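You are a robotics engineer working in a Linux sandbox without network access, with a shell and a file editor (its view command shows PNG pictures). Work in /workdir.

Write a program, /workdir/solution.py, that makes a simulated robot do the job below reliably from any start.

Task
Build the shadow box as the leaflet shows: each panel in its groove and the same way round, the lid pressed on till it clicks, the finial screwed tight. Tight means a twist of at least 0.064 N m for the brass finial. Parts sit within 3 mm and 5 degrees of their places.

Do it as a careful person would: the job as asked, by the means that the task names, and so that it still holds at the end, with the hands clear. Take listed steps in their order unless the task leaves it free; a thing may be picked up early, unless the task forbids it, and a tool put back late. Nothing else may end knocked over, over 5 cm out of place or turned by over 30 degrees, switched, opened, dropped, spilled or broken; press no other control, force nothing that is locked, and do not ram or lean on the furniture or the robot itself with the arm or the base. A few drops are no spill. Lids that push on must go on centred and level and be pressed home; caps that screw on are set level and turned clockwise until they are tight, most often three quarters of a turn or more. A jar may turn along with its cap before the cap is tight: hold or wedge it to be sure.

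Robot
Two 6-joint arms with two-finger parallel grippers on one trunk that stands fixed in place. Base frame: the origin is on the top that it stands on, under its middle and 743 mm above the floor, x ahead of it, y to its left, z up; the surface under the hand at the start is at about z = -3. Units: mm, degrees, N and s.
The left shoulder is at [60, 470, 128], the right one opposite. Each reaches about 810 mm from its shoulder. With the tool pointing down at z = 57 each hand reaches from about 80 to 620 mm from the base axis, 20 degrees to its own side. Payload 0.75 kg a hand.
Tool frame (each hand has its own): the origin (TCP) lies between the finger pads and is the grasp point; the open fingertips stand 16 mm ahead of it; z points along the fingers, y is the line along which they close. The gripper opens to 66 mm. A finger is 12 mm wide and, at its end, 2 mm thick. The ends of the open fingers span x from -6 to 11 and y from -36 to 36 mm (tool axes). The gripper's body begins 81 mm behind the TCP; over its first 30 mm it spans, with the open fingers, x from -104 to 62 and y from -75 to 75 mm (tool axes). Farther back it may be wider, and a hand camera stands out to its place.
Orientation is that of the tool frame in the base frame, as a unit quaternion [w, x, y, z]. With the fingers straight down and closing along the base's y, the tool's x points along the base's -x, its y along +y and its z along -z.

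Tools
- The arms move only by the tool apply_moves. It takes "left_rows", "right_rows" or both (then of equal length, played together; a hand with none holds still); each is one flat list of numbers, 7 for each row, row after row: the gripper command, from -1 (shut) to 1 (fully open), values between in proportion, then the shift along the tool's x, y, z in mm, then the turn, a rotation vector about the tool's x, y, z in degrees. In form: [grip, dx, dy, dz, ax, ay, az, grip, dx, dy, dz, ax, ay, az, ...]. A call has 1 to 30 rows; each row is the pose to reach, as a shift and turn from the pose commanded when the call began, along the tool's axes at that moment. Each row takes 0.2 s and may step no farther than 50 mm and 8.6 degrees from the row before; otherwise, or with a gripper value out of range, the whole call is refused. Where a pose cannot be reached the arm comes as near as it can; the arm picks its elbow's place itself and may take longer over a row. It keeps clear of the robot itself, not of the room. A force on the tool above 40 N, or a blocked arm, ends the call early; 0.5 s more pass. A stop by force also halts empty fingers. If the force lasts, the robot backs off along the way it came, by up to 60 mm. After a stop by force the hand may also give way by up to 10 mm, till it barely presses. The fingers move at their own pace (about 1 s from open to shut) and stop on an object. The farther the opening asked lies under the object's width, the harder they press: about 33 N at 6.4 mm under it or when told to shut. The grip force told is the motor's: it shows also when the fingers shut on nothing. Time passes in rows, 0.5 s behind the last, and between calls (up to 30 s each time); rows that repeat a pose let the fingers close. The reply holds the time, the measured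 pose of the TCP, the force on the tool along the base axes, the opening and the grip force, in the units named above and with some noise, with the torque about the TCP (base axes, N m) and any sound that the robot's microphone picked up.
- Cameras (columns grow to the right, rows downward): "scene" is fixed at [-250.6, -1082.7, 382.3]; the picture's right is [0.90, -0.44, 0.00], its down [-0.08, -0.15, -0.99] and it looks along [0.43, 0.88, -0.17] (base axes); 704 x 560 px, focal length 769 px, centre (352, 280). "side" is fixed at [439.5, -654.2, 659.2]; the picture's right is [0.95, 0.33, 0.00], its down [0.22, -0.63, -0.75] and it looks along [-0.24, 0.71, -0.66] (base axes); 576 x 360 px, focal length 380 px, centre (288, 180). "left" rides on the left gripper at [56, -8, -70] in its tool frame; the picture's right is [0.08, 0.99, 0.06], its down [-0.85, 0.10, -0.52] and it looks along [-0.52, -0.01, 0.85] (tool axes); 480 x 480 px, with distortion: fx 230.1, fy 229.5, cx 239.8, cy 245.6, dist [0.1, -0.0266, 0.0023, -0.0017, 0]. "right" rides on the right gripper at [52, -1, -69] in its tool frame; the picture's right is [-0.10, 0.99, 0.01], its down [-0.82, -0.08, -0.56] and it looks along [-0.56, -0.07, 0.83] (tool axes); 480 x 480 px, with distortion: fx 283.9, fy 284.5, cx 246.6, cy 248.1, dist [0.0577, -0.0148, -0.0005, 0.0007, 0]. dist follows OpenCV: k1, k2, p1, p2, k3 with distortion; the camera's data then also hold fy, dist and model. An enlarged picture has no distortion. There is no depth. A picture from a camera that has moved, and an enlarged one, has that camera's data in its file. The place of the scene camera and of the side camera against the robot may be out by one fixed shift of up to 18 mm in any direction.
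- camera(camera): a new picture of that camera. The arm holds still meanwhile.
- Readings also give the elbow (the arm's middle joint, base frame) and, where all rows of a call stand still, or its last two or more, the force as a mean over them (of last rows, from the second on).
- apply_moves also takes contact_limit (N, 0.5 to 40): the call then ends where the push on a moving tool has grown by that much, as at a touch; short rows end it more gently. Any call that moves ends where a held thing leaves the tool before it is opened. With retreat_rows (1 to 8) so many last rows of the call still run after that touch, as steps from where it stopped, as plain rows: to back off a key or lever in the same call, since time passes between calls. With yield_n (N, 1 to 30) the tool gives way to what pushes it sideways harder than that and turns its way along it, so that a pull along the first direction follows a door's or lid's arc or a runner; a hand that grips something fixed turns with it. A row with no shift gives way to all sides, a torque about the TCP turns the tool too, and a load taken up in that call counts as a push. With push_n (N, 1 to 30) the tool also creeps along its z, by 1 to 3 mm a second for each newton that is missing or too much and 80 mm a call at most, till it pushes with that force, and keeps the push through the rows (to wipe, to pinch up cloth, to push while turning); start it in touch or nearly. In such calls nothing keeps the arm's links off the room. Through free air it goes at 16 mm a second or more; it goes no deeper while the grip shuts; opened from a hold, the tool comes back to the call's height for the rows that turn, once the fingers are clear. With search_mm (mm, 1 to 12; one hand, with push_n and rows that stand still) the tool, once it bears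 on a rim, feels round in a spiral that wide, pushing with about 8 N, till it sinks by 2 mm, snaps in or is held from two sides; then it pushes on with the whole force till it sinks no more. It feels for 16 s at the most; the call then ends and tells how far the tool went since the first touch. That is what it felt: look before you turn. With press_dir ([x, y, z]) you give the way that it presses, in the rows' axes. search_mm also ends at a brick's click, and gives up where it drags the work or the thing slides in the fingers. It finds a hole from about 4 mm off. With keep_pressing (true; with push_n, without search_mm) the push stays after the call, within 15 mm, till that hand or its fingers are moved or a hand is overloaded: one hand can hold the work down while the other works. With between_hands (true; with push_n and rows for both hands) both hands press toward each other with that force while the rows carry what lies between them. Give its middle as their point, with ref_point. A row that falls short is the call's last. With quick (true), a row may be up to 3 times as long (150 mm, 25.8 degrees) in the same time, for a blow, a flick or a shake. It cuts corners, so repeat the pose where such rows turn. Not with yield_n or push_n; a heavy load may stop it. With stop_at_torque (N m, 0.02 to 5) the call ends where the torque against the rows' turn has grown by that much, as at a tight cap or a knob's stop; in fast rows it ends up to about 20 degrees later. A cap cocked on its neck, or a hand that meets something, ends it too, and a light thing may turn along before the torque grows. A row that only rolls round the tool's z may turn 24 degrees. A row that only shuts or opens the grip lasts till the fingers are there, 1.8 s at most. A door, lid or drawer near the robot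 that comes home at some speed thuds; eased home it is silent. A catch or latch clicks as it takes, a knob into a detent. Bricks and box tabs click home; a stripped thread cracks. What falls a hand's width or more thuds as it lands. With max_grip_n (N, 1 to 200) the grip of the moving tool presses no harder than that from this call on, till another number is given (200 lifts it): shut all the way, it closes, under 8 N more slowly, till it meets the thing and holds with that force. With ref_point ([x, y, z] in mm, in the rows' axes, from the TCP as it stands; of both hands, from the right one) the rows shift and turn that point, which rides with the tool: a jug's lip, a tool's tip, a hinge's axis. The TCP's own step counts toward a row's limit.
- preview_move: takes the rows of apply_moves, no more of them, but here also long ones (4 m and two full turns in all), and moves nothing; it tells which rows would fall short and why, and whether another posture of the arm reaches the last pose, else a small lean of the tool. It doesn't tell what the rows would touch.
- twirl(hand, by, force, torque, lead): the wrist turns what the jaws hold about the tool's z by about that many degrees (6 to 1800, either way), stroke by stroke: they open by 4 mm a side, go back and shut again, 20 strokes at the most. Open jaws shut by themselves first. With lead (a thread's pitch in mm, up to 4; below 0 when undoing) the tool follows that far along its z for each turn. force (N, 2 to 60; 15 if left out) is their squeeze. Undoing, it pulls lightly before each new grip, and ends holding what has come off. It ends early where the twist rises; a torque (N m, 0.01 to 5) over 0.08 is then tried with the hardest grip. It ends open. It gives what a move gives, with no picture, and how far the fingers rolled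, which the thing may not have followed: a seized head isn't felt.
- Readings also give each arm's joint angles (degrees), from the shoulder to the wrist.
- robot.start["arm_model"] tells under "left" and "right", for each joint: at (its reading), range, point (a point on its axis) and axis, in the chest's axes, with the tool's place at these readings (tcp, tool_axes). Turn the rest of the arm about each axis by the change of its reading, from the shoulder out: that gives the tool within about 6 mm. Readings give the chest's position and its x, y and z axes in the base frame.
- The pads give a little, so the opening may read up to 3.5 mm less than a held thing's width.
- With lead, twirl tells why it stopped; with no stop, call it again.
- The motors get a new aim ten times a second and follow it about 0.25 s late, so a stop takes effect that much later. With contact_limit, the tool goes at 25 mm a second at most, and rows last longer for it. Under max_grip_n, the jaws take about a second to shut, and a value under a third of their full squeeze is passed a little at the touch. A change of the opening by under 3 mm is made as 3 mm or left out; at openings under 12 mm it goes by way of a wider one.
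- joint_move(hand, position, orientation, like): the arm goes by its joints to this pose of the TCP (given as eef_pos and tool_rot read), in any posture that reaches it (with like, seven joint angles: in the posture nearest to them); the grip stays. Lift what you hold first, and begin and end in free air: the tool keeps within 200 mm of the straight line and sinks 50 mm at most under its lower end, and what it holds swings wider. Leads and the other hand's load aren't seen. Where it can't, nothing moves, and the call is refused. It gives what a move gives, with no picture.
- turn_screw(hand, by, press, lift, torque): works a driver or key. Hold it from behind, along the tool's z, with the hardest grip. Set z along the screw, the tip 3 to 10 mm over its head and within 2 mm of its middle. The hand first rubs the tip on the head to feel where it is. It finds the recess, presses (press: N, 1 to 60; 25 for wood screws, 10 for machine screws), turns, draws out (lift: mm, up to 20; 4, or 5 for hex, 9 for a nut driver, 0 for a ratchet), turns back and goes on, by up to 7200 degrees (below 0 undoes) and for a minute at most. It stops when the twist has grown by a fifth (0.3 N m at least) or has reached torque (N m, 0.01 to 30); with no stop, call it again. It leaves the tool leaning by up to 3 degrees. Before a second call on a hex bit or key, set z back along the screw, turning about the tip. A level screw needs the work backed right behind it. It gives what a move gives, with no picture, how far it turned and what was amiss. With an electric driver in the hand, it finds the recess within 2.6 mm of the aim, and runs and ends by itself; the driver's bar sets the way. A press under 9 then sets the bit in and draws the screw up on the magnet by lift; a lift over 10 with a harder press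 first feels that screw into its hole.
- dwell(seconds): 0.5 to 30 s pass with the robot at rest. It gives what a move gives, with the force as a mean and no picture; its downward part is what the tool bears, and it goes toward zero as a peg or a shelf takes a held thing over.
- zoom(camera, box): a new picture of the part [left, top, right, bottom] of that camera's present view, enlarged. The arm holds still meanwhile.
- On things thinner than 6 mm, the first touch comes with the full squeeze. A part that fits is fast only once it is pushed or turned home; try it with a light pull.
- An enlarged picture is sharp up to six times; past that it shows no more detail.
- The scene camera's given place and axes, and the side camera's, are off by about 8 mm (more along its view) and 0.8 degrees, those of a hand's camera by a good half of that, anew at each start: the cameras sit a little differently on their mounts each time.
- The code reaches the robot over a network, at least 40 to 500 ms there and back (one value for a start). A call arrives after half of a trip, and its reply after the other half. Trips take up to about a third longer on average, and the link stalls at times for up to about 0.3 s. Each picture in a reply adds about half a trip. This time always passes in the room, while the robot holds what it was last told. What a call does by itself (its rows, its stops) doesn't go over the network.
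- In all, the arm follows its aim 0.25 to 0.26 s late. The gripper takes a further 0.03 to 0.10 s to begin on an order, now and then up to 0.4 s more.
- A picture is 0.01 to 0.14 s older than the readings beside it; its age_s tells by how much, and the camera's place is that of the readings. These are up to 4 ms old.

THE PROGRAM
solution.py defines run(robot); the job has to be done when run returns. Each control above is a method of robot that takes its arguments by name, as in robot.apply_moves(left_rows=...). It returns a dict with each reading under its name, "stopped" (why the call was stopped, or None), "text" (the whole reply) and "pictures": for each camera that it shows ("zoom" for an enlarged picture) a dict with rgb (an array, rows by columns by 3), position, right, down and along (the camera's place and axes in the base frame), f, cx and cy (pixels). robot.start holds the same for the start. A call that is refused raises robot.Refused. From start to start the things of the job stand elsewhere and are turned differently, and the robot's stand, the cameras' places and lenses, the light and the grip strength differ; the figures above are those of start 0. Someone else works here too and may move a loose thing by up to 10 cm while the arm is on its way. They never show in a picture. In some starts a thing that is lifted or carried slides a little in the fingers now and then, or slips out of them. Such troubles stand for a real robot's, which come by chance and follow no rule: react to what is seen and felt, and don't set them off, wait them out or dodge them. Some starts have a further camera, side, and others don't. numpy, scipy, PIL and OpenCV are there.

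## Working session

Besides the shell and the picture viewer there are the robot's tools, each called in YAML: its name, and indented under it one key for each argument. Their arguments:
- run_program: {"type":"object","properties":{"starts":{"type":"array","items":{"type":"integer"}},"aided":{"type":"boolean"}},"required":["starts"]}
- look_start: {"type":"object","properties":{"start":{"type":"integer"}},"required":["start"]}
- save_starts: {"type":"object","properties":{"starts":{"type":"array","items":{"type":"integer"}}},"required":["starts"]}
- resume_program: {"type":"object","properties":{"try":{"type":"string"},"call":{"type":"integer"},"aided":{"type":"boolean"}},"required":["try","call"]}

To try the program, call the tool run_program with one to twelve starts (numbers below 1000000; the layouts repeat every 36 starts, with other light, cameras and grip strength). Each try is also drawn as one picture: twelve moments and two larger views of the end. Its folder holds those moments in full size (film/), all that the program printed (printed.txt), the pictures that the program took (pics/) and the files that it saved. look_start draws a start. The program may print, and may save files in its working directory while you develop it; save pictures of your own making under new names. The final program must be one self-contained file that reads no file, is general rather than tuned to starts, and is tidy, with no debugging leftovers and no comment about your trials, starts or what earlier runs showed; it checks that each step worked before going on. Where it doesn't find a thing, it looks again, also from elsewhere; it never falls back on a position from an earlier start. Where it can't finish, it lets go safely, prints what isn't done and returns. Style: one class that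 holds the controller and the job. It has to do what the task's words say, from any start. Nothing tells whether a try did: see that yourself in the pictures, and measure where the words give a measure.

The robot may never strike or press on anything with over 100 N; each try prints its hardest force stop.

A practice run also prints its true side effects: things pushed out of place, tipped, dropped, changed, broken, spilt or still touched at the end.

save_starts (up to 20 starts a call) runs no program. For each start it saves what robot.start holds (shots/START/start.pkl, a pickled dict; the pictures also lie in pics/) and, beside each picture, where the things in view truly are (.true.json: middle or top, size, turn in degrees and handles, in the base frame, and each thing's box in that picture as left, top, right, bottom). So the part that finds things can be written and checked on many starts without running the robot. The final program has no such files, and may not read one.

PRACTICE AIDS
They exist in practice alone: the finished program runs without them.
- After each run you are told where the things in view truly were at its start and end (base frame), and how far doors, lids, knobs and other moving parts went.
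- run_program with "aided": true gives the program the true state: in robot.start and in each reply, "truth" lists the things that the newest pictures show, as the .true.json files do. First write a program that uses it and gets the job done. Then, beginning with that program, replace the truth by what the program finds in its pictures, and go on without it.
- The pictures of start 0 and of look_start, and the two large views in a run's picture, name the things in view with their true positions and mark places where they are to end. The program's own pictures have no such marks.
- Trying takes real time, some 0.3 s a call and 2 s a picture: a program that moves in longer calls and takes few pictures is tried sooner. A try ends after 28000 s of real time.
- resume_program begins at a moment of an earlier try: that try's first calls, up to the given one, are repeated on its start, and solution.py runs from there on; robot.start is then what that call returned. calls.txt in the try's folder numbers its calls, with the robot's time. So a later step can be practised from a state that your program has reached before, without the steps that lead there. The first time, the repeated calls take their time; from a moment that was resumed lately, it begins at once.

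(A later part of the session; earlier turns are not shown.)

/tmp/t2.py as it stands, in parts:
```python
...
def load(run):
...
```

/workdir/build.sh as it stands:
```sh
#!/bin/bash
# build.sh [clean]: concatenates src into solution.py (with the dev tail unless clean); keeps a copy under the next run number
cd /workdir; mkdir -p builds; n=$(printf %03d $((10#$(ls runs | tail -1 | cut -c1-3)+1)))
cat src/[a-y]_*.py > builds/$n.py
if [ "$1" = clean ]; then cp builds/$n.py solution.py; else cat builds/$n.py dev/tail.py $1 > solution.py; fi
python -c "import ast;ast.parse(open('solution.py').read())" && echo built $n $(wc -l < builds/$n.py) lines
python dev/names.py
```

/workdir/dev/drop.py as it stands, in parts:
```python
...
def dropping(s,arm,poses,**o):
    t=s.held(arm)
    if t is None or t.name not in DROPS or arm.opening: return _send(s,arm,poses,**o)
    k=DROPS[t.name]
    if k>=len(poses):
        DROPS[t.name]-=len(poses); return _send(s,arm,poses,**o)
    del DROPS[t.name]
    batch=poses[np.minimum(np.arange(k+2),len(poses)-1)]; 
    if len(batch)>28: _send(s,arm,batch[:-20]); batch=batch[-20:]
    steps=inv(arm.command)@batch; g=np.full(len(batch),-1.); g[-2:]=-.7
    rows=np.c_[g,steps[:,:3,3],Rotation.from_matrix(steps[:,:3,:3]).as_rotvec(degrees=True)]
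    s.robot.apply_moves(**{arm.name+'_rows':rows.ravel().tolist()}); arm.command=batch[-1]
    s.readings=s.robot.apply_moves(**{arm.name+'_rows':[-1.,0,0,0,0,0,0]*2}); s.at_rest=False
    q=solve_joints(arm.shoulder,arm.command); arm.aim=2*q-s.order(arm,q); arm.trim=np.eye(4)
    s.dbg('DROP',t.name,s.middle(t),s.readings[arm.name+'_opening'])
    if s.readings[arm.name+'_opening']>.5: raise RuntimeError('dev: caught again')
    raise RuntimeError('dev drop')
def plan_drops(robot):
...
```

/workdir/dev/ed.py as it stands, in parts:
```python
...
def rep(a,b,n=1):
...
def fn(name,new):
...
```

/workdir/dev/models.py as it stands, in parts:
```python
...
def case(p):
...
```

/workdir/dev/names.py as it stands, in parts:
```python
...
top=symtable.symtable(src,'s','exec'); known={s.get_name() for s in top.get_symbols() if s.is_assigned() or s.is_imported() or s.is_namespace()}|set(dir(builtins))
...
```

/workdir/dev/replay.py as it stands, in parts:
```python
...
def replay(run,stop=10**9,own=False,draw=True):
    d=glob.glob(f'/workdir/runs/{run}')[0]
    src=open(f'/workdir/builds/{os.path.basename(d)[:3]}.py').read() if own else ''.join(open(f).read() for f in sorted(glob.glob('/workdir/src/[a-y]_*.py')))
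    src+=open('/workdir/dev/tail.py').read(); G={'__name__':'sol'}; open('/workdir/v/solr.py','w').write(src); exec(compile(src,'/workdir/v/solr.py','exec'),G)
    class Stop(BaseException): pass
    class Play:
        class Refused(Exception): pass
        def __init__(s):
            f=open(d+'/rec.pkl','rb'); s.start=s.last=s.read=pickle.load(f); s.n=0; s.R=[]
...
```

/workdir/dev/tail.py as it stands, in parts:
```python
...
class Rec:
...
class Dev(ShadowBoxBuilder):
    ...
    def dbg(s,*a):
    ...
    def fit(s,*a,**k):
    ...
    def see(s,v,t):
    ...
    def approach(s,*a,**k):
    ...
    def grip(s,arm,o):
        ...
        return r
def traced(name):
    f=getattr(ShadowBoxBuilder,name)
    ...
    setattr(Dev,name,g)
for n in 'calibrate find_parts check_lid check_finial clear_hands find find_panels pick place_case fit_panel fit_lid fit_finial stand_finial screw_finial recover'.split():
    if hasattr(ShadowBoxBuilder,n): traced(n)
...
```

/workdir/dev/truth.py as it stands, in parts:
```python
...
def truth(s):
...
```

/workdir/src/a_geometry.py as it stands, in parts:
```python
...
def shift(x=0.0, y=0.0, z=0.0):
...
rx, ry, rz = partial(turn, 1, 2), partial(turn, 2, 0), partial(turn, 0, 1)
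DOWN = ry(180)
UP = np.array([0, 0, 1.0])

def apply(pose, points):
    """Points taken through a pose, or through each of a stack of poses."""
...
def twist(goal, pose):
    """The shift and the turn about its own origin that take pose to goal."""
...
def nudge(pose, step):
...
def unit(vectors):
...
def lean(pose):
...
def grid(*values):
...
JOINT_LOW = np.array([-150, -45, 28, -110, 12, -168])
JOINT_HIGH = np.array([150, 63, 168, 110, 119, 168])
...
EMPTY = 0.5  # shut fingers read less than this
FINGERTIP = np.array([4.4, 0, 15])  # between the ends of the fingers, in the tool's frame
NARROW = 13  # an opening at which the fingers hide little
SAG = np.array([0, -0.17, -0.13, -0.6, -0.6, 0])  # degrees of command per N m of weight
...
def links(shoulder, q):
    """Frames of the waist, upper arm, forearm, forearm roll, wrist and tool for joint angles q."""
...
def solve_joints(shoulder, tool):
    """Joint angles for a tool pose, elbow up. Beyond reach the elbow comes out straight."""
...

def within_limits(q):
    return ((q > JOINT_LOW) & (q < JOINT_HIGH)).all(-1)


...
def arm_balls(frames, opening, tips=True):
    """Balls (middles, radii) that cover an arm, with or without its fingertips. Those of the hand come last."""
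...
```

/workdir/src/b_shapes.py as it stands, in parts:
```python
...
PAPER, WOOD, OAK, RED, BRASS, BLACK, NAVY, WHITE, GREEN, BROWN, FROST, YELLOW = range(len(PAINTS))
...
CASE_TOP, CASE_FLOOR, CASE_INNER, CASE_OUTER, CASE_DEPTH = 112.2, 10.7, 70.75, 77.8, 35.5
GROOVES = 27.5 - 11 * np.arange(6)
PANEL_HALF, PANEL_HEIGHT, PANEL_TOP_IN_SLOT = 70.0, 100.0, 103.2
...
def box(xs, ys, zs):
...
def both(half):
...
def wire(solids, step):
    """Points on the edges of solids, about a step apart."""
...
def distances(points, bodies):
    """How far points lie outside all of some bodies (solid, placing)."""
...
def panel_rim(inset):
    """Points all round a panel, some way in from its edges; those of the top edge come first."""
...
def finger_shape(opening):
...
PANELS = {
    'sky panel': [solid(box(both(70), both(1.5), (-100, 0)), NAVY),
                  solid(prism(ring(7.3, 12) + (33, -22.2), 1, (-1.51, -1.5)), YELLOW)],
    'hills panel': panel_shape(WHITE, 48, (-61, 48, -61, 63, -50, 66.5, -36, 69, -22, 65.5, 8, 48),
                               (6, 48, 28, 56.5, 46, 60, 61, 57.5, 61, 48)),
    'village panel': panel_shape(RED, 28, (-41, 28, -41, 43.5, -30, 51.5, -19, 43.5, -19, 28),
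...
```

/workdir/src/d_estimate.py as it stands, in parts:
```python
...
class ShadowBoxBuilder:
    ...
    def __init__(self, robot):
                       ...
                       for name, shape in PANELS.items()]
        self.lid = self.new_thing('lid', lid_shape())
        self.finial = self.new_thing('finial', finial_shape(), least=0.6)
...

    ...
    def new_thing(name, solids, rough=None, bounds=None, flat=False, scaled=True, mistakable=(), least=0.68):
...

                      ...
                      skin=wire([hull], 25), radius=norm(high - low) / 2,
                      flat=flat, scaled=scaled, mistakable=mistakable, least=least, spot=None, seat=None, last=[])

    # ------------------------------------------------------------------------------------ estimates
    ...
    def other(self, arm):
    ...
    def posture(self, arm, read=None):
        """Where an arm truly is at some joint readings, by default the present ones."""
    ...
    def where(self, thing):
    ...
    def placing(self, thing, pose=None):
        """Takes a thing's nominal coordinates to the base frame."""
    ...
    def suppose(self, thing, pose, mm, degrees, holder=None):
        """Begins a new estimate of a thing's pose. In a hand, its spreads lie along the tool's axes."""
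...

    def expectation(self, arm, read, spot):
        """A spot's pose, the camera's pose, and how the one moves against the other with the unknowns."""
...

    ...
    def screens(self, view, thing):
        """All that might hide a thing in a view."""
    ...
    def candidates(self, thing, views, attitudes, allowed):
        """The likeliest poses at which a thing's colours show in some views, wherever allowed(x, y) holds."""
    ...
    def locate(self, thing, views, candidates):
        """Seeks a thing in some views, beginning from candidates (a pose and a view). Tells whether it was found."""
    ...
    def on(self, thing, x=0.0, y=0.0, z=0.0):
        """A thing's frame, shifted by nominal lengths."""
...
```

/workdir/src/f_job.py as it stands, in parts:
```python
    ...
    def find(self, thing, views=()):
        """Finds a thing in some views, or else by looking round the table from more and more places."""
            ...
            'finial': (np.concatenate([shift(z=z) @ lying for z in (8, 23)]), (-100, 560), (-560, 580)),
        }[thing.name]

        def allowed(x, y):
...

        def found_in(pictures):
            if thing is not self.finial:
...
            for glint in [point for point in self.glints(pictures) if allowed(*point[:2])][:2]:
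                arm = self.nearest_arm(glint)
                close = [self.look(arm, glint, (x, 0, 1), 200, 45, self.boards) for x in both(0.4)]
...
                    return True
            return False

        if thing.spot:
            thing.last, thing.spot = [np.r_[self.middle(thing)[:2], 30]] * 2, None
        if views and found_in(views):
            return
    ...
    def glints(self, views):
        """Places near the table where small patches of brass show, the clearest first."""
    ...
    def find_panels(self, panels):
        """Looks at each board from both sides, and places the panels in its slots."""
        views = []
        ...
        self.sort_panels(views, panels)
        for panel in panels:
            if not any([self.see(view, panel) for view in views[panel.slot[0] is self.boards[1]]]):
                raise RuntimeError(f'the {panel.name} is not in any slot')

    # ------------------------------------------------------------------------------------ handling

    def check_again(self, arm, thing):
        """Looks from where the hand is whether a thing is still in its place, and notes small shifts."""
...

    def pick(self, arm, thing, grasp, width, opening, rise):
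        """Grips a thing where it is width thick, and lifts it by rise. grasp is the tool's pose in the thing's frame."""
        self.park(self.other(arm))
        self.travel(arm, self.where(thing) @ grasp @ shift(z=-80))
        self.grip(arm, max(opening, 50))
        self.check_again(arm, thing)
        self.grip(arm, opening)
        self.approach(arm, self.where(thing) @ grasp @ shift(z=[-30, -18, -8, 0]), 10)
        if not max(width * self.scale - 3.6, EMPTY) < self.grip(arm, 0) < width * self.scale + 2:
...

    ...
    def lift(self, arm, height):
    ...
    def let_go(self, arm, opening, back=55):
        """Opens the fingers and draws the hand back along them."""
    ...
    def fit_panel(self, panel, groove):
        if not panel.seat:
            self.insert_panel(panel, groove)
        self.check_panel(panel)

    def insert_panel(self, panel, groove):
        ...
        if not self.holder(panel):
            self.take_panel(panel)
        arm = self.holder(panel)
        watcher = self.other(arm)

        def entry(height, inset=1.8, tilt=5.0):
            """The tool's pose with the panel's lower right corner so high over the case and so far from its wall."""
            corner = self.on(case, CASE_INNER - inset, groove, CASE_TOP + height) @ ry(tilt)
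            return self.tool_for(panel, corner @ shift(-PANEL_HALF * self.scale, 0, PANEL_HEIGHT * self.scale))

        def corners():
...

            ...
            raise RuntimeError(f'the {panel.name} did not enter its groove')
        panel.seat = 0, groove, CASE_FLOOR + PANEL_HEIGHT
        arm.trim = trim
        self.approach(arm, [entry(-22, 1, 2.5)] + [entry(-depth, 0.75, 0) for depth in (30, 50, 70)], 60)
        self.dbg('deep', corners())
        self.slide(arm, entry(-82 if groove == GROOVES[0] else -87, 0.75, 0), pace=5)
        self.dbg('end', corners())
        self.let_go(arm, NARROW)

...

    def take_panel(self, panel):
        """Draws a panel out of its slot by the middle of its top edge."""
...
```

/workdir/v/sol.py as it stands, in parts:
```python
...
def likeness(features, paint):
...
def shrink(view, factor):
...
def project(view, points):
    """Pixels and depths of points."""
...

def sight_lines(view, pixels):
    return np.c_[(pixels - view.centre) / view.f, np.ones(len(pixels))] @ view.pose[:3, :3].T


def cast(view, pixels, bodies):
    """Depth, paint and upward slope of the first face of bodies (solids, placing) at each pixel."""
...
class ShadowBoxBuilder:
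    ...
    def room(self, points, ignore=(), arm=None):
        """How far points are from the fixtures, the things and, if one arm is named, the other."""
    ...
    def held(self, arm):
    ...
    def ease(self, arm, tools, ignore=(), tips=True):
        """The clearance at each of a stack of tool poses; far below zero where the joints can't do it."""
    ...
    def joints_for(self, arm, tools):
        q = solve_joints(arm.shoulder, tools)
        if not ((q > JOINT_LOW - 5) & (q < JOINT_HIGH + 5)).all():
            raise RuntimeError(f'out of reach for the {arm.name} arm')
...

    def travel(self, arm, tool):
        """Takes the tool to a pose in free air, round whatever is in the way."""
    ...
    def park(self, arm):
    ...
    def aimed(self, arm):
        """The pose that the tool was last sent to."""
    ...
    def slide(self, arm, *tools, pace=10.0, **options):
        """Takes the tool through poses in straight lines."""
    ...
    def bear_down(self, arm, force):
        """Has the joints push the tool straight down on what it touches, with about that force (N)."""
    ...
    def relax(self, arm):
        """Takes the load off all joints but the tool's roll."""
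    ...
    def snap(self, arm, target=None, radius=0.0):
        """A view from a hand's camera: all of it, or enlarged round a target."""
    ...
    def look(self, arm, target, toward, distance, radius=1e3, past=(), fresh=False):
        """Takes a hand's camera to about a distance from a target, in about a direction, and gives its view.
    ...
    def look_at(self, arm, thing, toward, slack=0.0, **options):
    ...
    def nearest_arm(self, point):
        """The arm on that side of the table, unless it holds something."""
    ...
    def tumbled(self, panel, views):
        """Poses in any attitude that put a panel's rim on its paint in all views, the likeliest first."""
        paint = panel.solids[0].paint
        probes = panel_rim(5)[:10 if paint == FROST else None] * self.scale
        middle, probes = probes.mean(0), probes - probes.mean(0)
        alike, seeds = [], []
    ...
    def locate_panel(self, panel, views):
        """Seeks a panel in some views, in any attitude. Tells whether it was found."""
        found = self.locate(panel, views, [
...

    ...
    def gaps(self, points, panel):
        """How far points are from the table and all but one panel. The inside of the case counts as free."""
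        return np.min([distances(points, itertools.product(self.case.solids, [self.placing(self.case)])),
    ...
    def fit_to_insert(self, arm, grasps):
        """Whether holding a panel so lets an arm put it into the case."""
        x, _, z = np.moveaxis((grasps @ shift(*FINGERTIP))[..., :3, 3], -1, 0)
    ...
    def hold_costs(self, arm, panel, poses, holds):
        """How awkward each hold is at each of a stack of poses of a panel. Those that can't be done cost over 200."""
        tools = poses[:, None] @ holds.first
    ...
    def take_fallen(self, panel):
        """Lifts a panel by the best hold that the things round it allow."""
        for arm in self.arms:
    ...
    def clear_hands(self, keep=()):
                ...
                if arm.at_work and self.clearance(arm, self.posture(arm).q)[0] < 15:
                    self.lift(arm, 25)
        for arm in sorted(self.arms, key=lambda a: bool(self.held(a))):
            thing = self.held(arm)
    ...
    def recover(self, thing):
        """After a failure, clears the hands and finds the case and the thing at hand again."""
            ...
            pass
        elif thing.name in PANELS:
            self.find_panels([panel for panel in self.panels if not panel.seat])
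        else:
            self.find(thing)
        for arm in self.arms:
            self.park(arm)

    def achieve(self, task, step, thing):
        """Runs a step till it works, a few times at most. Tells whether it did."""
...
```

```bash
cd /workdir && cat > src/g_fallen.py <<'E'
    # ------------------------------------------------------------------------------------ finding a fallen panel

    def new_paint(self, view, panel):
        """Where a view shows a panel's paint, and neither the table nor a known thing accounts for it."""
        paint = panel.solids[0].paint
        pixels = np.argwhere(np.ones(view.features.shape[:2]))[:, ::-1]
        known = cast(view, pixels, self.screens(view, panel))[1].reshape(len(view.features), -1)
        striking = 1 - np.exp(-0.5 * norm(view.features / [0.2, 0.07, 0.05], axis=2) ** 2)
        striking *= np.clip(view.features[..., 0] / 0.3, paint != FROST, 1)
        unlike = np.where(known < 0, striking, ~np.isin(known, (BLACK, PAPER, WHITE, FROST, paint)))
        return (likeness(view.features, paint) * unlike).astype(np.float32)

    def tumbled(self, panel, views):
        """Poses in any attitude that put a panel's rim on its paint in all views, the likeliest first.

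        They are those of the middle of what shows: of the pane, that is only the band along its top.
        """
        probes = panel_rim(5)[:10 if panel is self.pane else None] * self.scale
        probes -= probes.mean(0)
        weights, seeds = [], []
        for view in views:
            view.pose = self.posture(view.arm, view.read).camera
            view = shrink(view, 2)
            weights.append((view, self.new_paint(view, panel)))
            odds = weights[-1][1].astype(float).ravel() + 0.01
            rows, columns = np.divmod(self.random.choice(len(odds), 10000, p=odds / odds.sum()), len(view.features))
            lines = sight_lines(view, np.c_[columns, rows])
            drop = self.table + 150 * self.random.random((len(lines), 1)) ** 1.5 - view.pose[2, 3]
            seeds.append(view.pose[:3, 3] + lines * drop / np.minimum(lines[:, 2:], -0.3))

        def scatter(poses, mm, radians):
            steps = shift(*self.random.normal(0, mm, (3, len(poses))))
            steps[:, :3, :3] = Rotation.from_rotvec(self.random.normal(0, radians, (len(poses), 3))).as_matrix()
            return poses @ steps

        def score(poses):
            points = apply(poses, probes)
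            sunk = np.maximum(self.table - 3 - points[..., 2].min(1), 0)
            return np.tanh([10 * pick_out(view, ridges, points) for view, ridges in maps]).mean((0, 2)) - sunk / 100

        swarm = scatter(shift(*np.vstack(seeds).T), 0, 9)
        swarm = swarm @ shift(*self.random.choice(probes, len(swarm)).T)
        for blur, keep in (14, 1000), (9, 400), (5, 200), (3, 100):
            maps = [(view, np.subtract(*[cv2.GaussianBlur(weight, (0, 0), mm * view.f / view.pose[2, 3])
                                         for mm in (blur, 2.5 * blur)])) for view, weight in weights]
            swarm = swarm[np.argsort(-score(swarm))[:keep]]
            for mm in np.linspace(0.7, 0.2, 5) * blur:
                brood = np.concatenate([swarm, scatter(np.tile(swarm, (20, 1, 1)), mm, mm / 55)])
                swarm = brood[score(brood).reshape(-1, keep).argmax(0) * keep + np.arange(keep)]
        distinct = []
        for pose in swarm[np.argsort(-score(swarm))]:
            if all(norm(apply(pose, probes)[:, None] - apply(old, probes), axis=2).min(1).max() > 12 for old in distinct):
                distinct.append(pose)
        return distinct

    def locate_panel(self, panel, views):
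        """Seeks a panel in some views, in any attitude. Tells whether it was found."""
        turns, height = (rx(np.arange(0, 180, 30)), 5) if panel is self.pane else (FLIPS, PANEL_HEIGHT / 2)
        poses = np.concatenate([pose @ turns @ shift(z=height * self.scale) for pose in self.tumbled(panel, views)[:4]])
        found = self.locate(panel, views, [
            (pose, max(views, key=lambda view: abs(unit(view.pose[:3, 3] - pose[:3, 3]) @ pose[:3, 1]))) for pose in poses])
        if found and panel is self.pane:
            self.rest_pane(views)
        return found

    def rest_pane(self, views):
        """Swings the pane about its band till it hangs or rests on something, to the side that looks tinted."""
        pane = self.pane
        band = self.on(pane, z=-5.5)
        turns = np.degrees(np.arctan2(band[2, 1], -band[2, 2])) + np.arange(360)
        poses = band @ rx(turns) @ inv(band) @ self.where(pane)
        x, z = grid(np.linspace(-64, 64, 9), np.linspace(-30, -100, 25))
        points = apply(self.placing(pane, poses), np.c_[x, 0 * x, z])
        touching = 3 + np.flatnonzero((self.gaps(points[3:-2], pane) < -0.015 * z).any(1))
        rests = np.array([180, min([180, *touching]), max([180, *touching])])
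        inner, outer = np.array([[pick_out(view, view.features, apply(self.placing(pane, poses[rests]), panel_rim(inset)[10:]))
                                  for view in views] for inset in (3, -3)])
        tint = np.tanh((outer - inner) @ [10, 10, 0]).mean((0, 2))
        merit = tint + 0.3 * np.cos(np.radians(2 * turns[rests])) - (points[rests, :, 2].min(1) < self.table - 3)
        self.dbg('rests', rests, tint * 10, (turns[rests] + 90) % 180 - 90, merit * 10)
        self.suppose(pane, poses[rests[merit.argmax()]], 2, 2)

    # ------------------------------------------------------------------------------------ taking a panel

    def gaps(self, points, panel):
        """How far points are from the table and all but one panel. The inside of the case counts as free."""
        return np.min([distances(points, itertools.product(self.case.solids, [self.placing(self.case)])),
                       self.room(points, [panel, self.case]), points[..., 2] - self.table], 0)

    def holds(self, along, tilt, slant=0, depth=10, opening=24):
        """Ways to hold a panel by each of its edges, with the tool's first and last pose in the panel's frame.

        The tool tilts in the panel's plane and slants out of it. At a moderate slant one finger scoops the edge up,
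        round the far edge as a hinge; at a right angle the fingers pinch a bar of the frame.
        """
        along, tilt, slant = [np.union1d(values, np.negative(values)) for values in (along, tilt, slant)]
        edge, along, tilt, slant, depth, opening, flip = grid(range(4), along, tilt, slant, depth, opening, (0, 180))
        across, out = self.scale * np.array([(70, 50), (50, 70)])[edge % 2].T
        pinch = np.abs(slant) == 90
        scoop = slant * ~pinch
        rim = shift(z=-50 * self.scale) @ ry(90 * edge) @ shift(along * across, 0, out - 5 * pinch)
        tool = shift(z=np.where(pinch, 2, -depth)) @ ry(tilt) @ rz(flip) @ DOWN @ shift(*-FINGERTIP)
        return Record(first=rim @ rx(slant) @ shift(y=np.sign(scoop) * (3 - opening / 2)) @ tool,
                      last=rim @ rx(slant - scoop) @ shift(z=-3.5 * pinch) @ tool, hinge=rim @ shift(z=-2 * out),
                      opening=opening, pinch=pinch, scoop=scoop,
                      cost=np.abs(scoop) / 2 + np.abs(tilt) * (0.2 + pinch) + 8 * np.abs(along) + 15 * pinch
                      + 2 * (10 - depth) + (24 - opening) / 3)

    def fit_to_insert(self, arm, grasps):
        """Whether holding a panel so lets an arm put it into the case."""
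        x, _, z = np.moveaxis((grasps @ shift(*FINGERTIP))[..., :3, 3], -1, 0)
        over = self.on(self.case, z=CASE_TOP + PANEL_HEIGHT + 20) @ grasps
        return ((np.abs(x) < 27) & (np.abs(z + 9.5) < 4.5) & (lean(grasps @ DOWN) < 18)
                & within_limits(solve_joints(arm.shoulder, over), 5))

    def hold_costs(self, arm, panel, poses, holds):
        """How awkward each hold is at each of a stack of poses of a panel."""
        tools = poses[:, None] @ holds.first
        body = np.min([self.ease(arm, t, [panel], False) for t in (tools, tools @ shift(z=-80), shift(z=125) @ tools)], 0)
        feasible = (body > 0) & ((holds.scoop == 0) | (holds.scoop * poses[:, None, 2, 1] < -5))
        itself = list(itertools.product(panel.solids if len(panel.solids) > 2 else [panel.hull], [self.placing(panel, np.eye(4))]))
        tips = np.zeros(body.shape)
        for opening in set(holds.opening):
            chosen, pinching = feasible & (holds.opening == opening), holds.pinch & (holds.opening == opening)
            fingers = wire(finger_shape(opening), 6)
            swept = np.vstack([fingers, fingers - 12 * UP, wire(finger_shape(opening / 3)[:2], 6)])
            tips[chosen] = self.gaps(apply(tools[chosen], swept), panel).min(1)
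            feasible[:, pinching] &= distances(apply(holds.last[pinching], fingers), itself).min(1) > 2
        return (holds.cost + 2 * np.maximum(15 - body, 0) + 6 * np.maximum(4 - tips, 0) ** 2 + 1e3 * ~feasible
                + np.abs(solve_joints(arm.shoulder, tools)[..., [3, 5]]).sum(-1) / 60 + 20 * ~self.fit_to_insert(arm, holds.last))

    def take_panel(self, panel):
        """Lifts a panel by the best hold that the things round it allow."""
        holds = self.holds((0, 0.3, 0.6, 0.85), (0, 12, 30, 55), (0, 22, 45, 90), (6, 10), (10, 24))
        for _ in range(3):
            for arm in self.arms:
                self.park(arm)
            costs = np.vstack([self.hold_costs(arm, panel, self.where(panel)[None], holds) for arm in self.arms])
            costs += self.random.uniform(0, 6 * self.attempt, costs.shape)
            if costs.min() < AWKWARD:
                break
            self.drag(panel)
        else:
            raise RuntimeError(f'there is no hold on the {panel.name}')
        number, best = np.unravel_index(costs.argmin(), costs.shape)
        arm, hold = self.arms[number], Record(**{key: values[best] for key, values in vars(holds).items()})
        self.dbg('hold', arm.name, costs.min(), apply(hold.last, FINGERTIP), lean(hold.last @ DOWN), 'pinch' * int(hold.pinch), hold.scoop, hold.opening)
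        self.reach_for(arm, panel, hold.first, hold.opening)
        if hold.scoop:
            arc = self.where(panel) @ hold.hinge @ rx(np.linspace(0, 0.85 * hold.scoop, 5)) @ inv(hold.hinge) @ hold.last
            self.slide(arm, *shift(*(arc[1:, :3, 3] - arc[0, :3, 3]).T) @ self.aimed(arm), pace=5)
            self.suppose(panel, self.posture(arm).tool @ inv(hold.last), 5, 5)
        elif hold.pinch:
            self.slide(arm, self.where(panel) @ hold.last @ shift(z=3), pace=2)
        self.seize(arm, panel, hold.last, 10 if hold.pinch else 3)
        self.lift(arm, 125 - abs(hold.scoop))

    def drag(self, panel):
        """Slides a lying panel by two fingertips on its face, to where an edge stands out far enough for a hold."""
        middle = self.middle(panel)
        distance, way = grid(np.arange(15, 121, 15), np.arange(0, 360, 20))
        steps = rz(way) @ shift(distance) @ rz(-way)
        poses, holds = steps @ self.where(panel), self.holds((0, 0.6), 0, 45, 16)
        rims = apply(self.placing(panel, poses), panel_rim(0)) + 3 * UP
        blocked = np.maximum.accumulate((self.gaps(rims, panel).min(1) < 0).reshape(-1, 18)).ravel()
        borne = self.gaps(apply(steps, middle + box(both(15), both(15), [-8])), panel).max(1) < 0
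        cost = np.min([self.hold_costs(arm, panel, poses, holds) for arm in self.arms], (0, 2))
        cost += distance / 5 + 1e3 * (blocked | ~borne)
        arm = self.nearest_arm(middle)
        tools = shift(*middle) @ rz(np.arange(0, 360, 20)) @ DOWN @ shift(*-FINGERTIP - 1.5 * UP)
        step = steps[cost.argmin()]
        free = np.min([self.ease(arm, t, [panel], False) for t in (tools, step @ tools, shift(z=60) @ tools)], 0)
        self.dbg('drag', cost.min(), step[:3, 3], free.max())
        if cost.min() > AWKWARD or free.max() < 0:
            raise RuntimeError(f'there is no hold on the {panel.name}')
        tool = tools[free.argmax()]
        self.travel(arm, shift(z=60) @ tool)
        self.grip(arm, 40)
        self.approach(arm, shift(z=[30, 15, 5, 0]) @ tool, 15)
        self.bear_down(arm, 7)
        self.slide(arm, step @ self.aimed(arm), pace=5)
        self.relax(arm)
        self.lift(arm, 60)
        self.find(panel)

    def examine(self, panel):
        """Has the other hand look at both faces of a held panel, to tell how it lies in the fingers."""
        arm = self.holder(panel)
        watcher, middle = self.other(arm), shift(z=-self.scale * PANEL_HEIGHT / 2)
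        self.park(watcher)
        self.grip(watcher, NARROW)
        self.travel(arm, shift(230, 130 * arm.side, 310) @ rz(-90 * arm.side) @ DOWN)
        views = [self.look_at(watcher, panel, (x, watcher.side, 0.6), 30) for x in both(1)]
        sway = 5 if self.readings[arm.name + '_opening'] > 5 else 0.4

        def support(pose):
            self.suppose(panel, pose, (8, 1 + sway, 8), (sway, 5 + 2 * self.attempt, sway), arm)
            return sum(self.fit(view, panel).support for view in views)

        self.dbg('examine', np.array([support(p) for p in (self.where(panel) @ middle @ FLIPS @ inv(middle))[::-1]]))
        support(max(self.where(panel) @ middle @ FLIPS @ inv(middle), key=support))
        if not any([self.see(view, panel) for view in views]):
            raise RuntimeError(f'the {panel.name} does not show in the fingers')
        self.park(watcher)
        self.park(arm)

    def hand_over(self, panel):
        """Passes a panel to the other hand: by its top edge if that is free, or else by one that leaves it free."""
        giver = self.holder(panel)
        taker, holds, uniform = self.other(giver), self.holds((0, 0.3), (0, 12)), self.random.uniform
        x, y, z, yaw, slope, roll = uniform((170, -60, 230, 0, 0, 0), (320, 60, 330, 360, 80, 360), (600, 6)).T
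        tools = shift(x, y, z) @ rz(yaw) @ ry(slope) @ rz(roll) @ DOWN
        tools = tools[self.ease(giver, tools) > 25]
        takes = (tools @ panel.spot.pose)[:, None] @ holds.last
        (ours, radii), (theirs, _) = [arm_balls(links(arm.shoulder, solve_joints(arm.shoulder, poses)), 24)
                                      for arm, poses in ((giver, tools), (taker, takes))]
        apart = np.min([(norm(theirs - ours[:, None, [i]], axis=-1) - radii).min(-1) - radius for i, radius in enumerate(radii)], 0)
        free = np.min([apart] + [self.ease(taker, takes @ shift(z=-back), [panel]) for back in (0, 80)], 0)
        joints = [solve_joints(arm.shoulder, poses) for arm, poses in ((giver, tools[:, None]), (taker, takes))]
        cost = (holds.cost + 10 * np.maximum(12 - free, 0) - np.minimum(free, 30) / 5
                + ~self.fit_to_insert(taker, holds.last) * (100 + holds.last[:, 2, 3] / 4)
                + sum(np.abs(q[..., [3, 5]]).sum(-1) for q in joints) / 40)
        pose, best = np.unravel_index(cost.argmin(), cost.shape)
        self.dbg('hand over', cost.min(), free[pose, best], apply(holds.last[best], FINGERTIP), joints[0][pose], joints[1][pose, best])
        if free[pose, best] < 0:
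            raise RuntimeError(f'the {panel.name} cannot be handed over')
        self.travel(giver, tools[pose])
        self.reach_for(taker, panel, holds.last[best], 24)
        opening = self.readings[giver.name + '_opening']
        self.seize(taker, panel, holds.last[best], 3)
        self.let_go(giver, opening + NARROW, 70)
        self.park(giver)

E
./py - <<'E'
from ed import *
fn('check_again','''
    def reach_for(self, arm, thing, grasp, opening):
        """Puts the open fingers round a thing, after a last look at it. grasp is the tool's pose in the thing's frame."""
        self.travel(arm, self.where(thing) @ grasp @ shift(z=-80))
        self.grip(arm, max(opening, 50))
        holder = self.holder(thing)
        self.suppose(thing, self.where(thing), *((3, 2) if holder else ((2.5, 2.5, 1), (0.7, 0.7, 2))), holder)
        if not self.see(self.snap(arm, self.middle(thing), thing.radius + 25), thing):
            raise RuntimeError(f'the {thing.name} is no longer where it was')
        self.grip(arm, opening)
        self.approach(arm, self.where(thing) @ grasp @ shift(z=[-30, -18, -8, 0]), 10)

    def seize(self, arm, thing, grasp, width):
        """Shuts the fingers on a thing where it is width thick, which centres it between them."""
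        if not max(width * self.scale - 3.6, EMPTY) < self.grip(arm, 0) < width * self.scale + 2:
            raise RuntimeError(f'the {thing.name} is not between the fingers')
        tool = self.posture(arm).tool
        pose = tool @ nudge(inv(grasp), twist(inv(tool) @ self.where(thing), inv(grasp)) * [1, 0, 1, 0, 1, 0])
        self.suppose(thing, pose, (2, 0.5, 2), (0.4, 2, 0.4), arm)
''')
fn('pick','''
    def pick(self, arm, thing, grasp, width, opening, rise):
        self.park(self.other(arm))
        self.reach_for(arm, thing, grasp, opening)
        thing.taken = Record(pose=self.where(thing), opening=opening, rise=rise)
        self.seize(arm, thing, grasp, width)
        self.lift(arm, rise)
''')
s=open('/workdir/src/f_job.py').read(); s=s[:s.index('    def take_panel')]; open('/workdir/src/f_job.py','w').write(s)
rep('''            self.take_panel(panel)
        arm = self.holder(panel)
''','''            self.take_panel(panel)
        for _ in range(4):
            if panel.fell or self.attempt > 1:
                self.examine(panel)
            if self.fit_to_insert(self.holder(panel), inv(panel.spot.pose)):
                break
            self.hand_over(panel)
        arm = self.holder(panel)
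''')
rep('''        if not panel.seat:
            self.insert_panel(panel, groove)
''','''        seat = 0, groove, CASE_FLOOR + PANEL_HEIGHT
        if not self.holder(panel) and norm(twist(self.on(self.case, *seat), self.where(panel))[:3] / (4, 4, 9)) < 1:
            panel.seat = seat
        if not panel.seat:
            self.insert_panel(panel, groove)
''')
rep('''def within_limits(q):
    return ((q > JOINT_LOW) & (q < JOINT_HIGH)).all(-1)''','''def within_limits(q, slack=0.0):
    return ((q > JOINT_LOW - slack) & (q < JOINT_HIGH + slack)).all(-1)''')
rep('if not ((q > JOINT_LOW - 5) & (q < JOINT_HIGH + 5)).all():','if not within_limits(q, 5).all():')
rep('UP = np.array([0, 0, 1.0])','FLIPS = np.array([np.eye(4), rx(180), ry(180), rz(180)])\nUP = np.array([0, 0, 1.0])')
rep('NARROW = 13','AWKWARD = 150  # a hold that costs more than this is not tried\nNARROW = 13')
rep('''def sight_lines(view, pixels):''','''def pick_out(view, image, points):
    """What an image of a view holds at rows of points."""
    return cv2.remap(image, project(view, points)[0].astype(np.float32), None, cv2.INTER_LINEAR)


def sight_lines(view, pixels):''')
rep('''        self.lid = self.new_thing''','''        self.pane = self.panels[-1]
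        self.lid = self.new_thing''')
rep('spot=None, seat=None, last=[])','spot=None, seat=None,\n                      last=[], fell=False)')
rep('''        for panel in panels:
            panel.spot = None
        scores = {}''','''        for panel in panels:
            self.lose(panel)
        scores = {}''')
rep('''    def expectation(self''','''    def lose(self, thing):
        """Gives up a thing's estimate, and notes where to look for it first."""
        if thing.spot:
            thing.last, thing.spot = [np.r_[self.middle(thing)[:2], 30]] * 2, None

    def expectation(self''')
rep('''        if thing.spot:
            thing.last, thing.spot = [np.r_[self.middle(thing)[:2], 30]] * 2, None
        if views''','''        self.lose(thing)
        if views''')
rep('''        }[thing.name]''','''        }.get(thing.name, (None, (-60, 600), (-540, 560)))''')
rep('''            if thing is not self.finial:
                return self.locate(thing, pictures, self.candidates(thing, pictures, attitudes, allowed))
            for glint in [point for point in self.glints(pictures) if allowed(*point[:2])][:2]:
                arm = self.nearest_arm(glint)
                close = [self.look(arm, glint, (x, 0, 1), 200, 45, self.boards) for x in both(0.4)]
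                if self.locate(thing, close, self.candidates(thing, close, attitudes, allowed)):
                    return True
            return False
''','''            if thing.name in PANELS:
                return any(self.locate_panel(thing, close_views(pose[:3, 3], 3, 32, 270, 125))
                           for pose in self.tumbled(thing, pictures)[:2] if allowed(*pose[:2, 3]))
            if thing is self.finial:
                return any(located_in(close_views(glint, 2, 22, 200, 45))
                           for glint in [point for point in self.glints(pictures) if allowed(*point[:2])][:2])
            return located_in(pictures)
''')
rep('''        def found_in(pictures):''','''        def close_views(point, count, tilt, distance, radius):
            nearest = self.nearest_arm(point)
            self.park(self.other(nearest))
            return [self.look(nearest, point, toward, distance, radius, self.boards)
                    for toward in (rz(np.arange(count) * 360 / count + 50 * self.attempt) @ ry(tilt))[:, :3, 2]]

        def located_in(pictures):
            return self.locate(thing, pictures, self.candidates(thing, pictures, attitudes, allowed))

        def found_in(pictures):''')
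rep('''            if not any([self.see(view, panel) for view in views[panel.slot[0] is self.boards[1]]]):
                raise RuntimeError(f'the {panel.name} is not in any slot')
''','''            panel.taken = Record(pose=self.where(panel), opening=24, rise=125)
            panel.fell = not all([self.see(view, panel) for view in views[panel.slot[0] is self.boards[1]]])
            if panel.fell:
                panel.last, panel.spot = panel.last + [self.middle(panel)], None
        for panel in panels:
            if panel.fell:
                self.find(panel)
''')
rep('''"""Looks at each board from both sides, and places the panels in its slots."""''','''"""Looks at each board from both sides, places the panels in its slots, and seeks those that are in none."""''')
rep('''                    self.lift(arm, 25)
''','''                    self.slide(arm, shift(z=25) @ self.aimed(arm) if self.held(arm) else self.aimed(arm) @ shift(z=-25))
''')
E
sed -i "s/screw_finial recover'.split/screw_finial recover drag examine hand_over take_panel'.split/" dev/tail.py
cat > dev/x.py <<'E'
E
cat dev/drop.py > dev/x.py; cat >> dev/x.py <<'E'
def run(robot):
    s=Dev(Rec(robot)); s.log=open('log.txt','w'); s.truth={}; plan_drops(robot)
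    if not (s.achieve('a',s.calibrate,None) and s.achieve('b',s.find_parts,None) and s.achieve('c',s.place_case,s.case)): return
    for p,g in zip(s.panels,GROOVES):
        if not s.achieve(p.name[:4],partial(s.fit_panel,p,g),p): print('GAVE UP'); return
    print('ALL IN')
E
python - <<'E'
s=open('/workdir/dev/tail.py').read()
s=s.replace("def traced(name):","""    def locate_panel(s,p,V):
        ok=super().locate_panel(p,V); t=s.truth.get(p.name,{})
        s.dbg('located',*([s.middle(p),lean(s.where(p))] if ok else [ok]),'true',t.get('centre'),t.get('tilt')); return ok
def traced(name):""")
open('/workdir/dev/tail.py','w').write(s)
E
./build.sh dev/x.py; sed -n 1,30p dev/replay.py
```

```text
built 041 1924 lines
"usage: replay.py RUN [stopcall]; redraws overlays in v/r; uses src now (or run's own code with OWN=1)"
import sys,glob,os,pickle,shutil; sys.path[:0]=['/workdir/dev','/workdir']
def replay(run,stop=10**9,own=False,draw=True):
    d=glob.glob(f'/workdir/runs/{run}')[0]
    src=open(f'/workdir/builds/{os.path.basename(d)[:3]}.py').read() if own else ''.join(open(f).read() for f in sorted(glob.glob('/workdir/src/[a-y]_*.py')))
    src+=open('/workdir/dev/tail.py').read(); G={'__name__':'sol'}; open('/workdir/v/solr.py','w').write(src); exec(compile(src,'/workdir/v/solr.py','exec'),G)
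    class Stop(BaseException): pass
    class Play:
        class Refused(Exception): pass
        def __init__(s):
            f=open(d+'/rec.pkl','rb'); s.start=s.last=s.read=pickle.load(f); s.n=0; s.R=[]
            try:
                while 1: s.R.append(pickle.load(f))
            except EOFError: s.R=[r for r in s.R if not isinstance(r[2],str)]
        def __getattr__(s,name):
            def f(**kw):
                while 1:
                    if s.n>=min(stop,len(s.R)): raise Stop
                    nm,k,o=s.R[s.n]
                    if nm!=name and (nm=='zoom' or nm=='dwell' and name!='zoom'): return s.read
                    s.n+=1
                    if nm!='zoom': s.read=o
                    if nm==name: break
                o=dict(o); o['pictures']={k:{**p,'rgb':G['cv2'].imdecode(p['rgb'],1)} for k,p in o['pictures'].items()}
                s.last=o; return o
            return f
    shutil.rmtree('/workdir/v/r',ignore_errors=True); os.makedirs('/workdir/v/r')
    B=G['Dev'](Play()); B.out='/workdir/v/r'; B.log=open('/workdir/v/r/log.txt','w'); B.truth={}; B.draw_all=draw
    return B,G,Stop
def go(B,Stop):
```

```bash
cd /workdir && cp dev/x.py dev/x_drops.py && cat > dev/x.py <<'E'
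import glob
def run(robot):
    t=robot.start['t']
    for f in glob.glob('/workdir/runs/040_*/drop*.pkl'):
        if f[-15:-12]+'_'+f[-7:-4] in ('149_256','140_166','143_255','142_312','140_198'):
            D,(p,V,at),st=pickle.load(open(f,'rb'))
            if abs(D['readings']['t']-t)<3: break
    R=Rec(robot); R.start=st; s=Dev(R); s.__dict__.update(D); s.log=open('log.txt','w'); s.at_rest=False; R.n=int(f[-7:-4]); s.pane=s.panels[-1]
    for q in s.things: q.fell=False
    for q in s.panels:
        if not q.spot and not q.seat: q.last=[np.r_[s.truth[q.name]['centre'][:2],30]]*2
    p.last=[np.r_[at[:2],30]]*2
    s.recover(p)
    print(s.achieve(p.name,partial(s.fit_panel,p,GROOVES[list(PANELS).index(p.name)]),p))
E
./build.sh dev/x.py
```

```text
built 041 1924 lines
```

resume_program:
  try: "040_start149"
  call: 256
  aided: true

```text
start 149: the program ran to its end; ended at 888 s after 173 calls; force stops 0; side effects: none; picture: runs/041_start149/film.png
truly, at the start (base frame, mm): grooved case middle [321.0, 47.0, 54.0], turned -68.0 degrees; sky panel middle [337.0, -286.0, 51.0], turned 60.0 degrees; hills panel middle [266.0, -245.0, 51.0], turned 60.0 degrees; village panel middle [322.0, 322.0, 51.0], turned 105.0 degrees; forest panel middle [372.0, 336.0, 51.0], turned -75.0 degrees; stag panel middle [421.0, 349.0, 51.0], turned 105.0 degrees; clear pane middle [302.0, -266.0, 51.0], turned -120.0 degrees; gabled lid middle [172.0, -200.0, 39.0], turned 57.0 degrees; brass finial middle [192.0, 337.0, 5.0], turned -147.0 degrees; panel board middle [262.0, -242.0, 4.0], turned -120.0 degrees; slotted board middle [347.0, 329.0, 4.0], turned -75.0 degrees; shadow box leaflet middle [543.0, 8.0, 128.0], turned -96.0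 degrees
truly, at the end (base frame, mm): grooved case middle [180.0, -13.0, 54.0], turned -179.0 degrees; sky panel middle [390.0, -198.0, 21.0], turned 91.0 degrees; hills panel middle [234.0, -141.0, 28.0], turned 110.0 degrees; village panel middle [325.0, 322.0, 51.0], turned 105.0 degrees; forest panel middle [180.0, -7.0, 61.0], turned -179.0 degrees; stag panel middle [422.0, 349.0, 51.0], turned 105.0 degrees; clear pane middle [300.0, -265.0, 51.0], turned -120.0 degrees; gabled lid middle [172.0, -200.0, 39.0], turned 57.0 degrees; brass finial middle [192.0, 337.0, 5.0], turned -147.0 degrees; panel board middle [261.0, -243.0, 4.0], turned -120.0 degrees; shadow box leaflet middle [544.0, 8.0, 128.0], turned -96.0 degrees; slotted board middle [347.0, 329.0, 4.0], turned -75.0 degrees
True
```

```bash
cd /workdir && ./lg 041 recover 90 'see .* (case|left|right|village|stag|clear)' | cut -c1-150
```

```text
== 041_start149
[256] > recover forest panel
[256] > clear_hands
[260] > find_panels
[267] > find left board
[274] > find right board
[274] MISS 274 r right board 0.53 293 [0 0 0 0 0 0.]
[274] MISS 271 r sky panel 0.01 36 [0 0 0 0 0 0.]
[274] MISS 274 r sky panel 0.00 0 [0 0 0 0 0 0.]
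[274] MISS 264 l hills panel 0.30 334 [0 0 0 0 0 0.]
[274] MISS 267 l hills panel 0.27 324 [0 0 0 0 0 0.]
[274] MISS 271 r forest panel 0.49 57 [0 0 0 0 0 0.]
[274] MISS 274 r forest panel 0.02 169 [0 0 0 0 0 0.]
[274] MISS 271 r clear pane 0.14 202 [0 0 0 0 0 0.]
[274] MISS 274 r clear pane 0.20 204 [0 0 0 0 0 0.]
[274] > find sky panel
[293] see 285 r sky panel 0.85 248 [0 0 0 0 0 -0.] m 0.00
[293] see 289 r sky panel 0.96 202 [-0.1 0.6 -0.7 0 0.1 0.] m 0.97
[293] see 293 r sky panel 0.92 196 [0 -0.1 0.1 0 -0.1 -0.] m 0.61
[293] located [388.4 -198.3 20.7] 81.95 true [390.0, -198.0, 21.0] 82
[293] > find hills panel
[311] see 311 r hills panel 0.87 491 [-0.6 0.4 2.1 -0.2 0.3 -0.1] m 0.04
[311] see 304 r hills panel 0.79 409 [0 0.2 -0.5 0.1 0 0.1] m 0.60
[311] see 308 r hills panel 0.82 366 [0.1 0 -0.2 0 0 -0.] m 2.03
[311] located [233.4 -141.6 28.8] 70.02 true [234.0, -141.0, 28.0] 70
[311] > find forest panel
[329] see 326 l forest panel 0.89 713 [1.3 0.9 0.9 0.3 0.3 0.] m 0.01
[329] see 323 l forest panel 0.87 686 [0.1 -0.2 -0.5 -0.1 0 0.] m 0.68
[329] see 329 l forest panel 0.86 641 [-0.5 -0.1 -0.5 0 -0.1 -0.] m 7.66
[329] located [355.6 42.8 -2.6] 90.04 true [356.0, 44.0, -3.0] 90
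[329] > find clear pane
[350] rests [180 140 243] [1.5 -1.1 -1.4] [1.6 -38.4 64.6] [4.5 -0.4 -3.3]
[350] located [297.2 -265.4 51.5] 0.03 true [300.0, -265.0, 51.0] 2
[351] > fit_panel forest panel
[351] > take_panel forest panel
[351] hold right 76.69 [21.6 1.5 -5.] 90.00 pinch 0 24
[355] see 355 r forest panel 0.84 590 [0.1 -0.6 -0.3 -0.1 0.3 0.1] m 0.03
[360] approach [-1.1 -2.7 5.6 0.3] [0.4 -1.5 1.6 0.1] [-0.5 0.4 -0.2 -0.1] [0.2 -0.2 0.3 -0.1]
[362] grip 10.30
[364] > examine forest panel
[374] examine [408.1 274.8 264.8 581.5]
[374] see 369 l forest panel 0.92 525 [-4.8 0.4 -0.7 0.7 0.1 -0.5] m 0.01
[374] see 374 l forest panel 0.89 436 [1.4 -0.2 -0.8 0 0.2 0.1] m 4.42
[376] > hand_over forest panel
[376] hand over 4.32 16.05 [-21.6 0 -10.] [84.4 5.3 93.6 -52.7 63.5 -8.4] [-53 24.9 59.3 -38.9 93.8 9.3]
[381] see 381 l forest panel 0.98 189 [-0.8 0.3 1.8 -0.4 -0.4 0.1] m 0.25
[386] approach [0.3 -1.3 -1.5 0.1] [0 0.1 -0.2 0.1] [0.2 0.1 0.6 -0.1] [0.2 0.5 -1 -0.2]
[387] grip 2.10
[390] > examine forest panel
[401] examine [361 133.2 121.8 476.7]
[401] see 396 r forest panel 0.80 442 [0.4 -0.2 2.4 0.2 0.1 0.2] m 0.12
[401] see 401 r forest panel 0.87 452 [0.4 -0.2 -0.4 -0.1 0.1 -0.1] m 0.89
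[409] facing 160.37 224.09
[409] see 409 r forest panel 0.71 553 [2.5 -0.1 1.2 -0.2 0.4 0.] m 1.05
[414] see 414 r forest panel 0.79 537 [0.1 -0.1 0 -0.1 -0.1 0.1] m 1.96
[415] hover [0 0 -1.1 0.]
[416] in [-71.9 0.1 6.2 71.8 -0.4 -6.]
[417] down [-72.6 0.4 -8.6 71.1 0.6 -20.6]
[419] see 419 r forest panel 0.80 611 [-0.1 -0.1 0.1 -0.1 -0.3 0.1] m 0.42
[419] seen [-72.7 0.4 -8.2 70.8 0.8 -21.]
[423] approach [0.4 1.4 3.1 0.1] [-0.5 -0.7 1 -0.] [-1.3 -0.2 -3.2 -0.1] [0.2 0.2 1.1 -0.]
[423] deep [-71.9 -0.1 -71.2 72.2 0 -70.7]
[424] end [-72.3 1 -87 71.8 0.9 -86.7]
[429] see 429 r forest panel 0.91 226 [-0.8 -0.1 1.8 0 0 0.2] m 0.26
[429] seat [-0.4 -0.4 1.8]
```

```bash
cd /workdir; cat dev/drop.py > dev/x_drops.py; cat >> dev/x_drops.py <<'E'
def run(robot):
    s=Dev(Rec(robot)); s.log=open('log.txt','w'); s.truth={}; plan_drops(robot)
    import builtins; pr=builtins.print
    globals()['print']=lambda *a,**k: None if not k and 'dev drop' in str(a) else pr(*a,**k)
    s.run()
E
./build.sh dev/x_drops.py
```

```text
built 042 1924 lines
```

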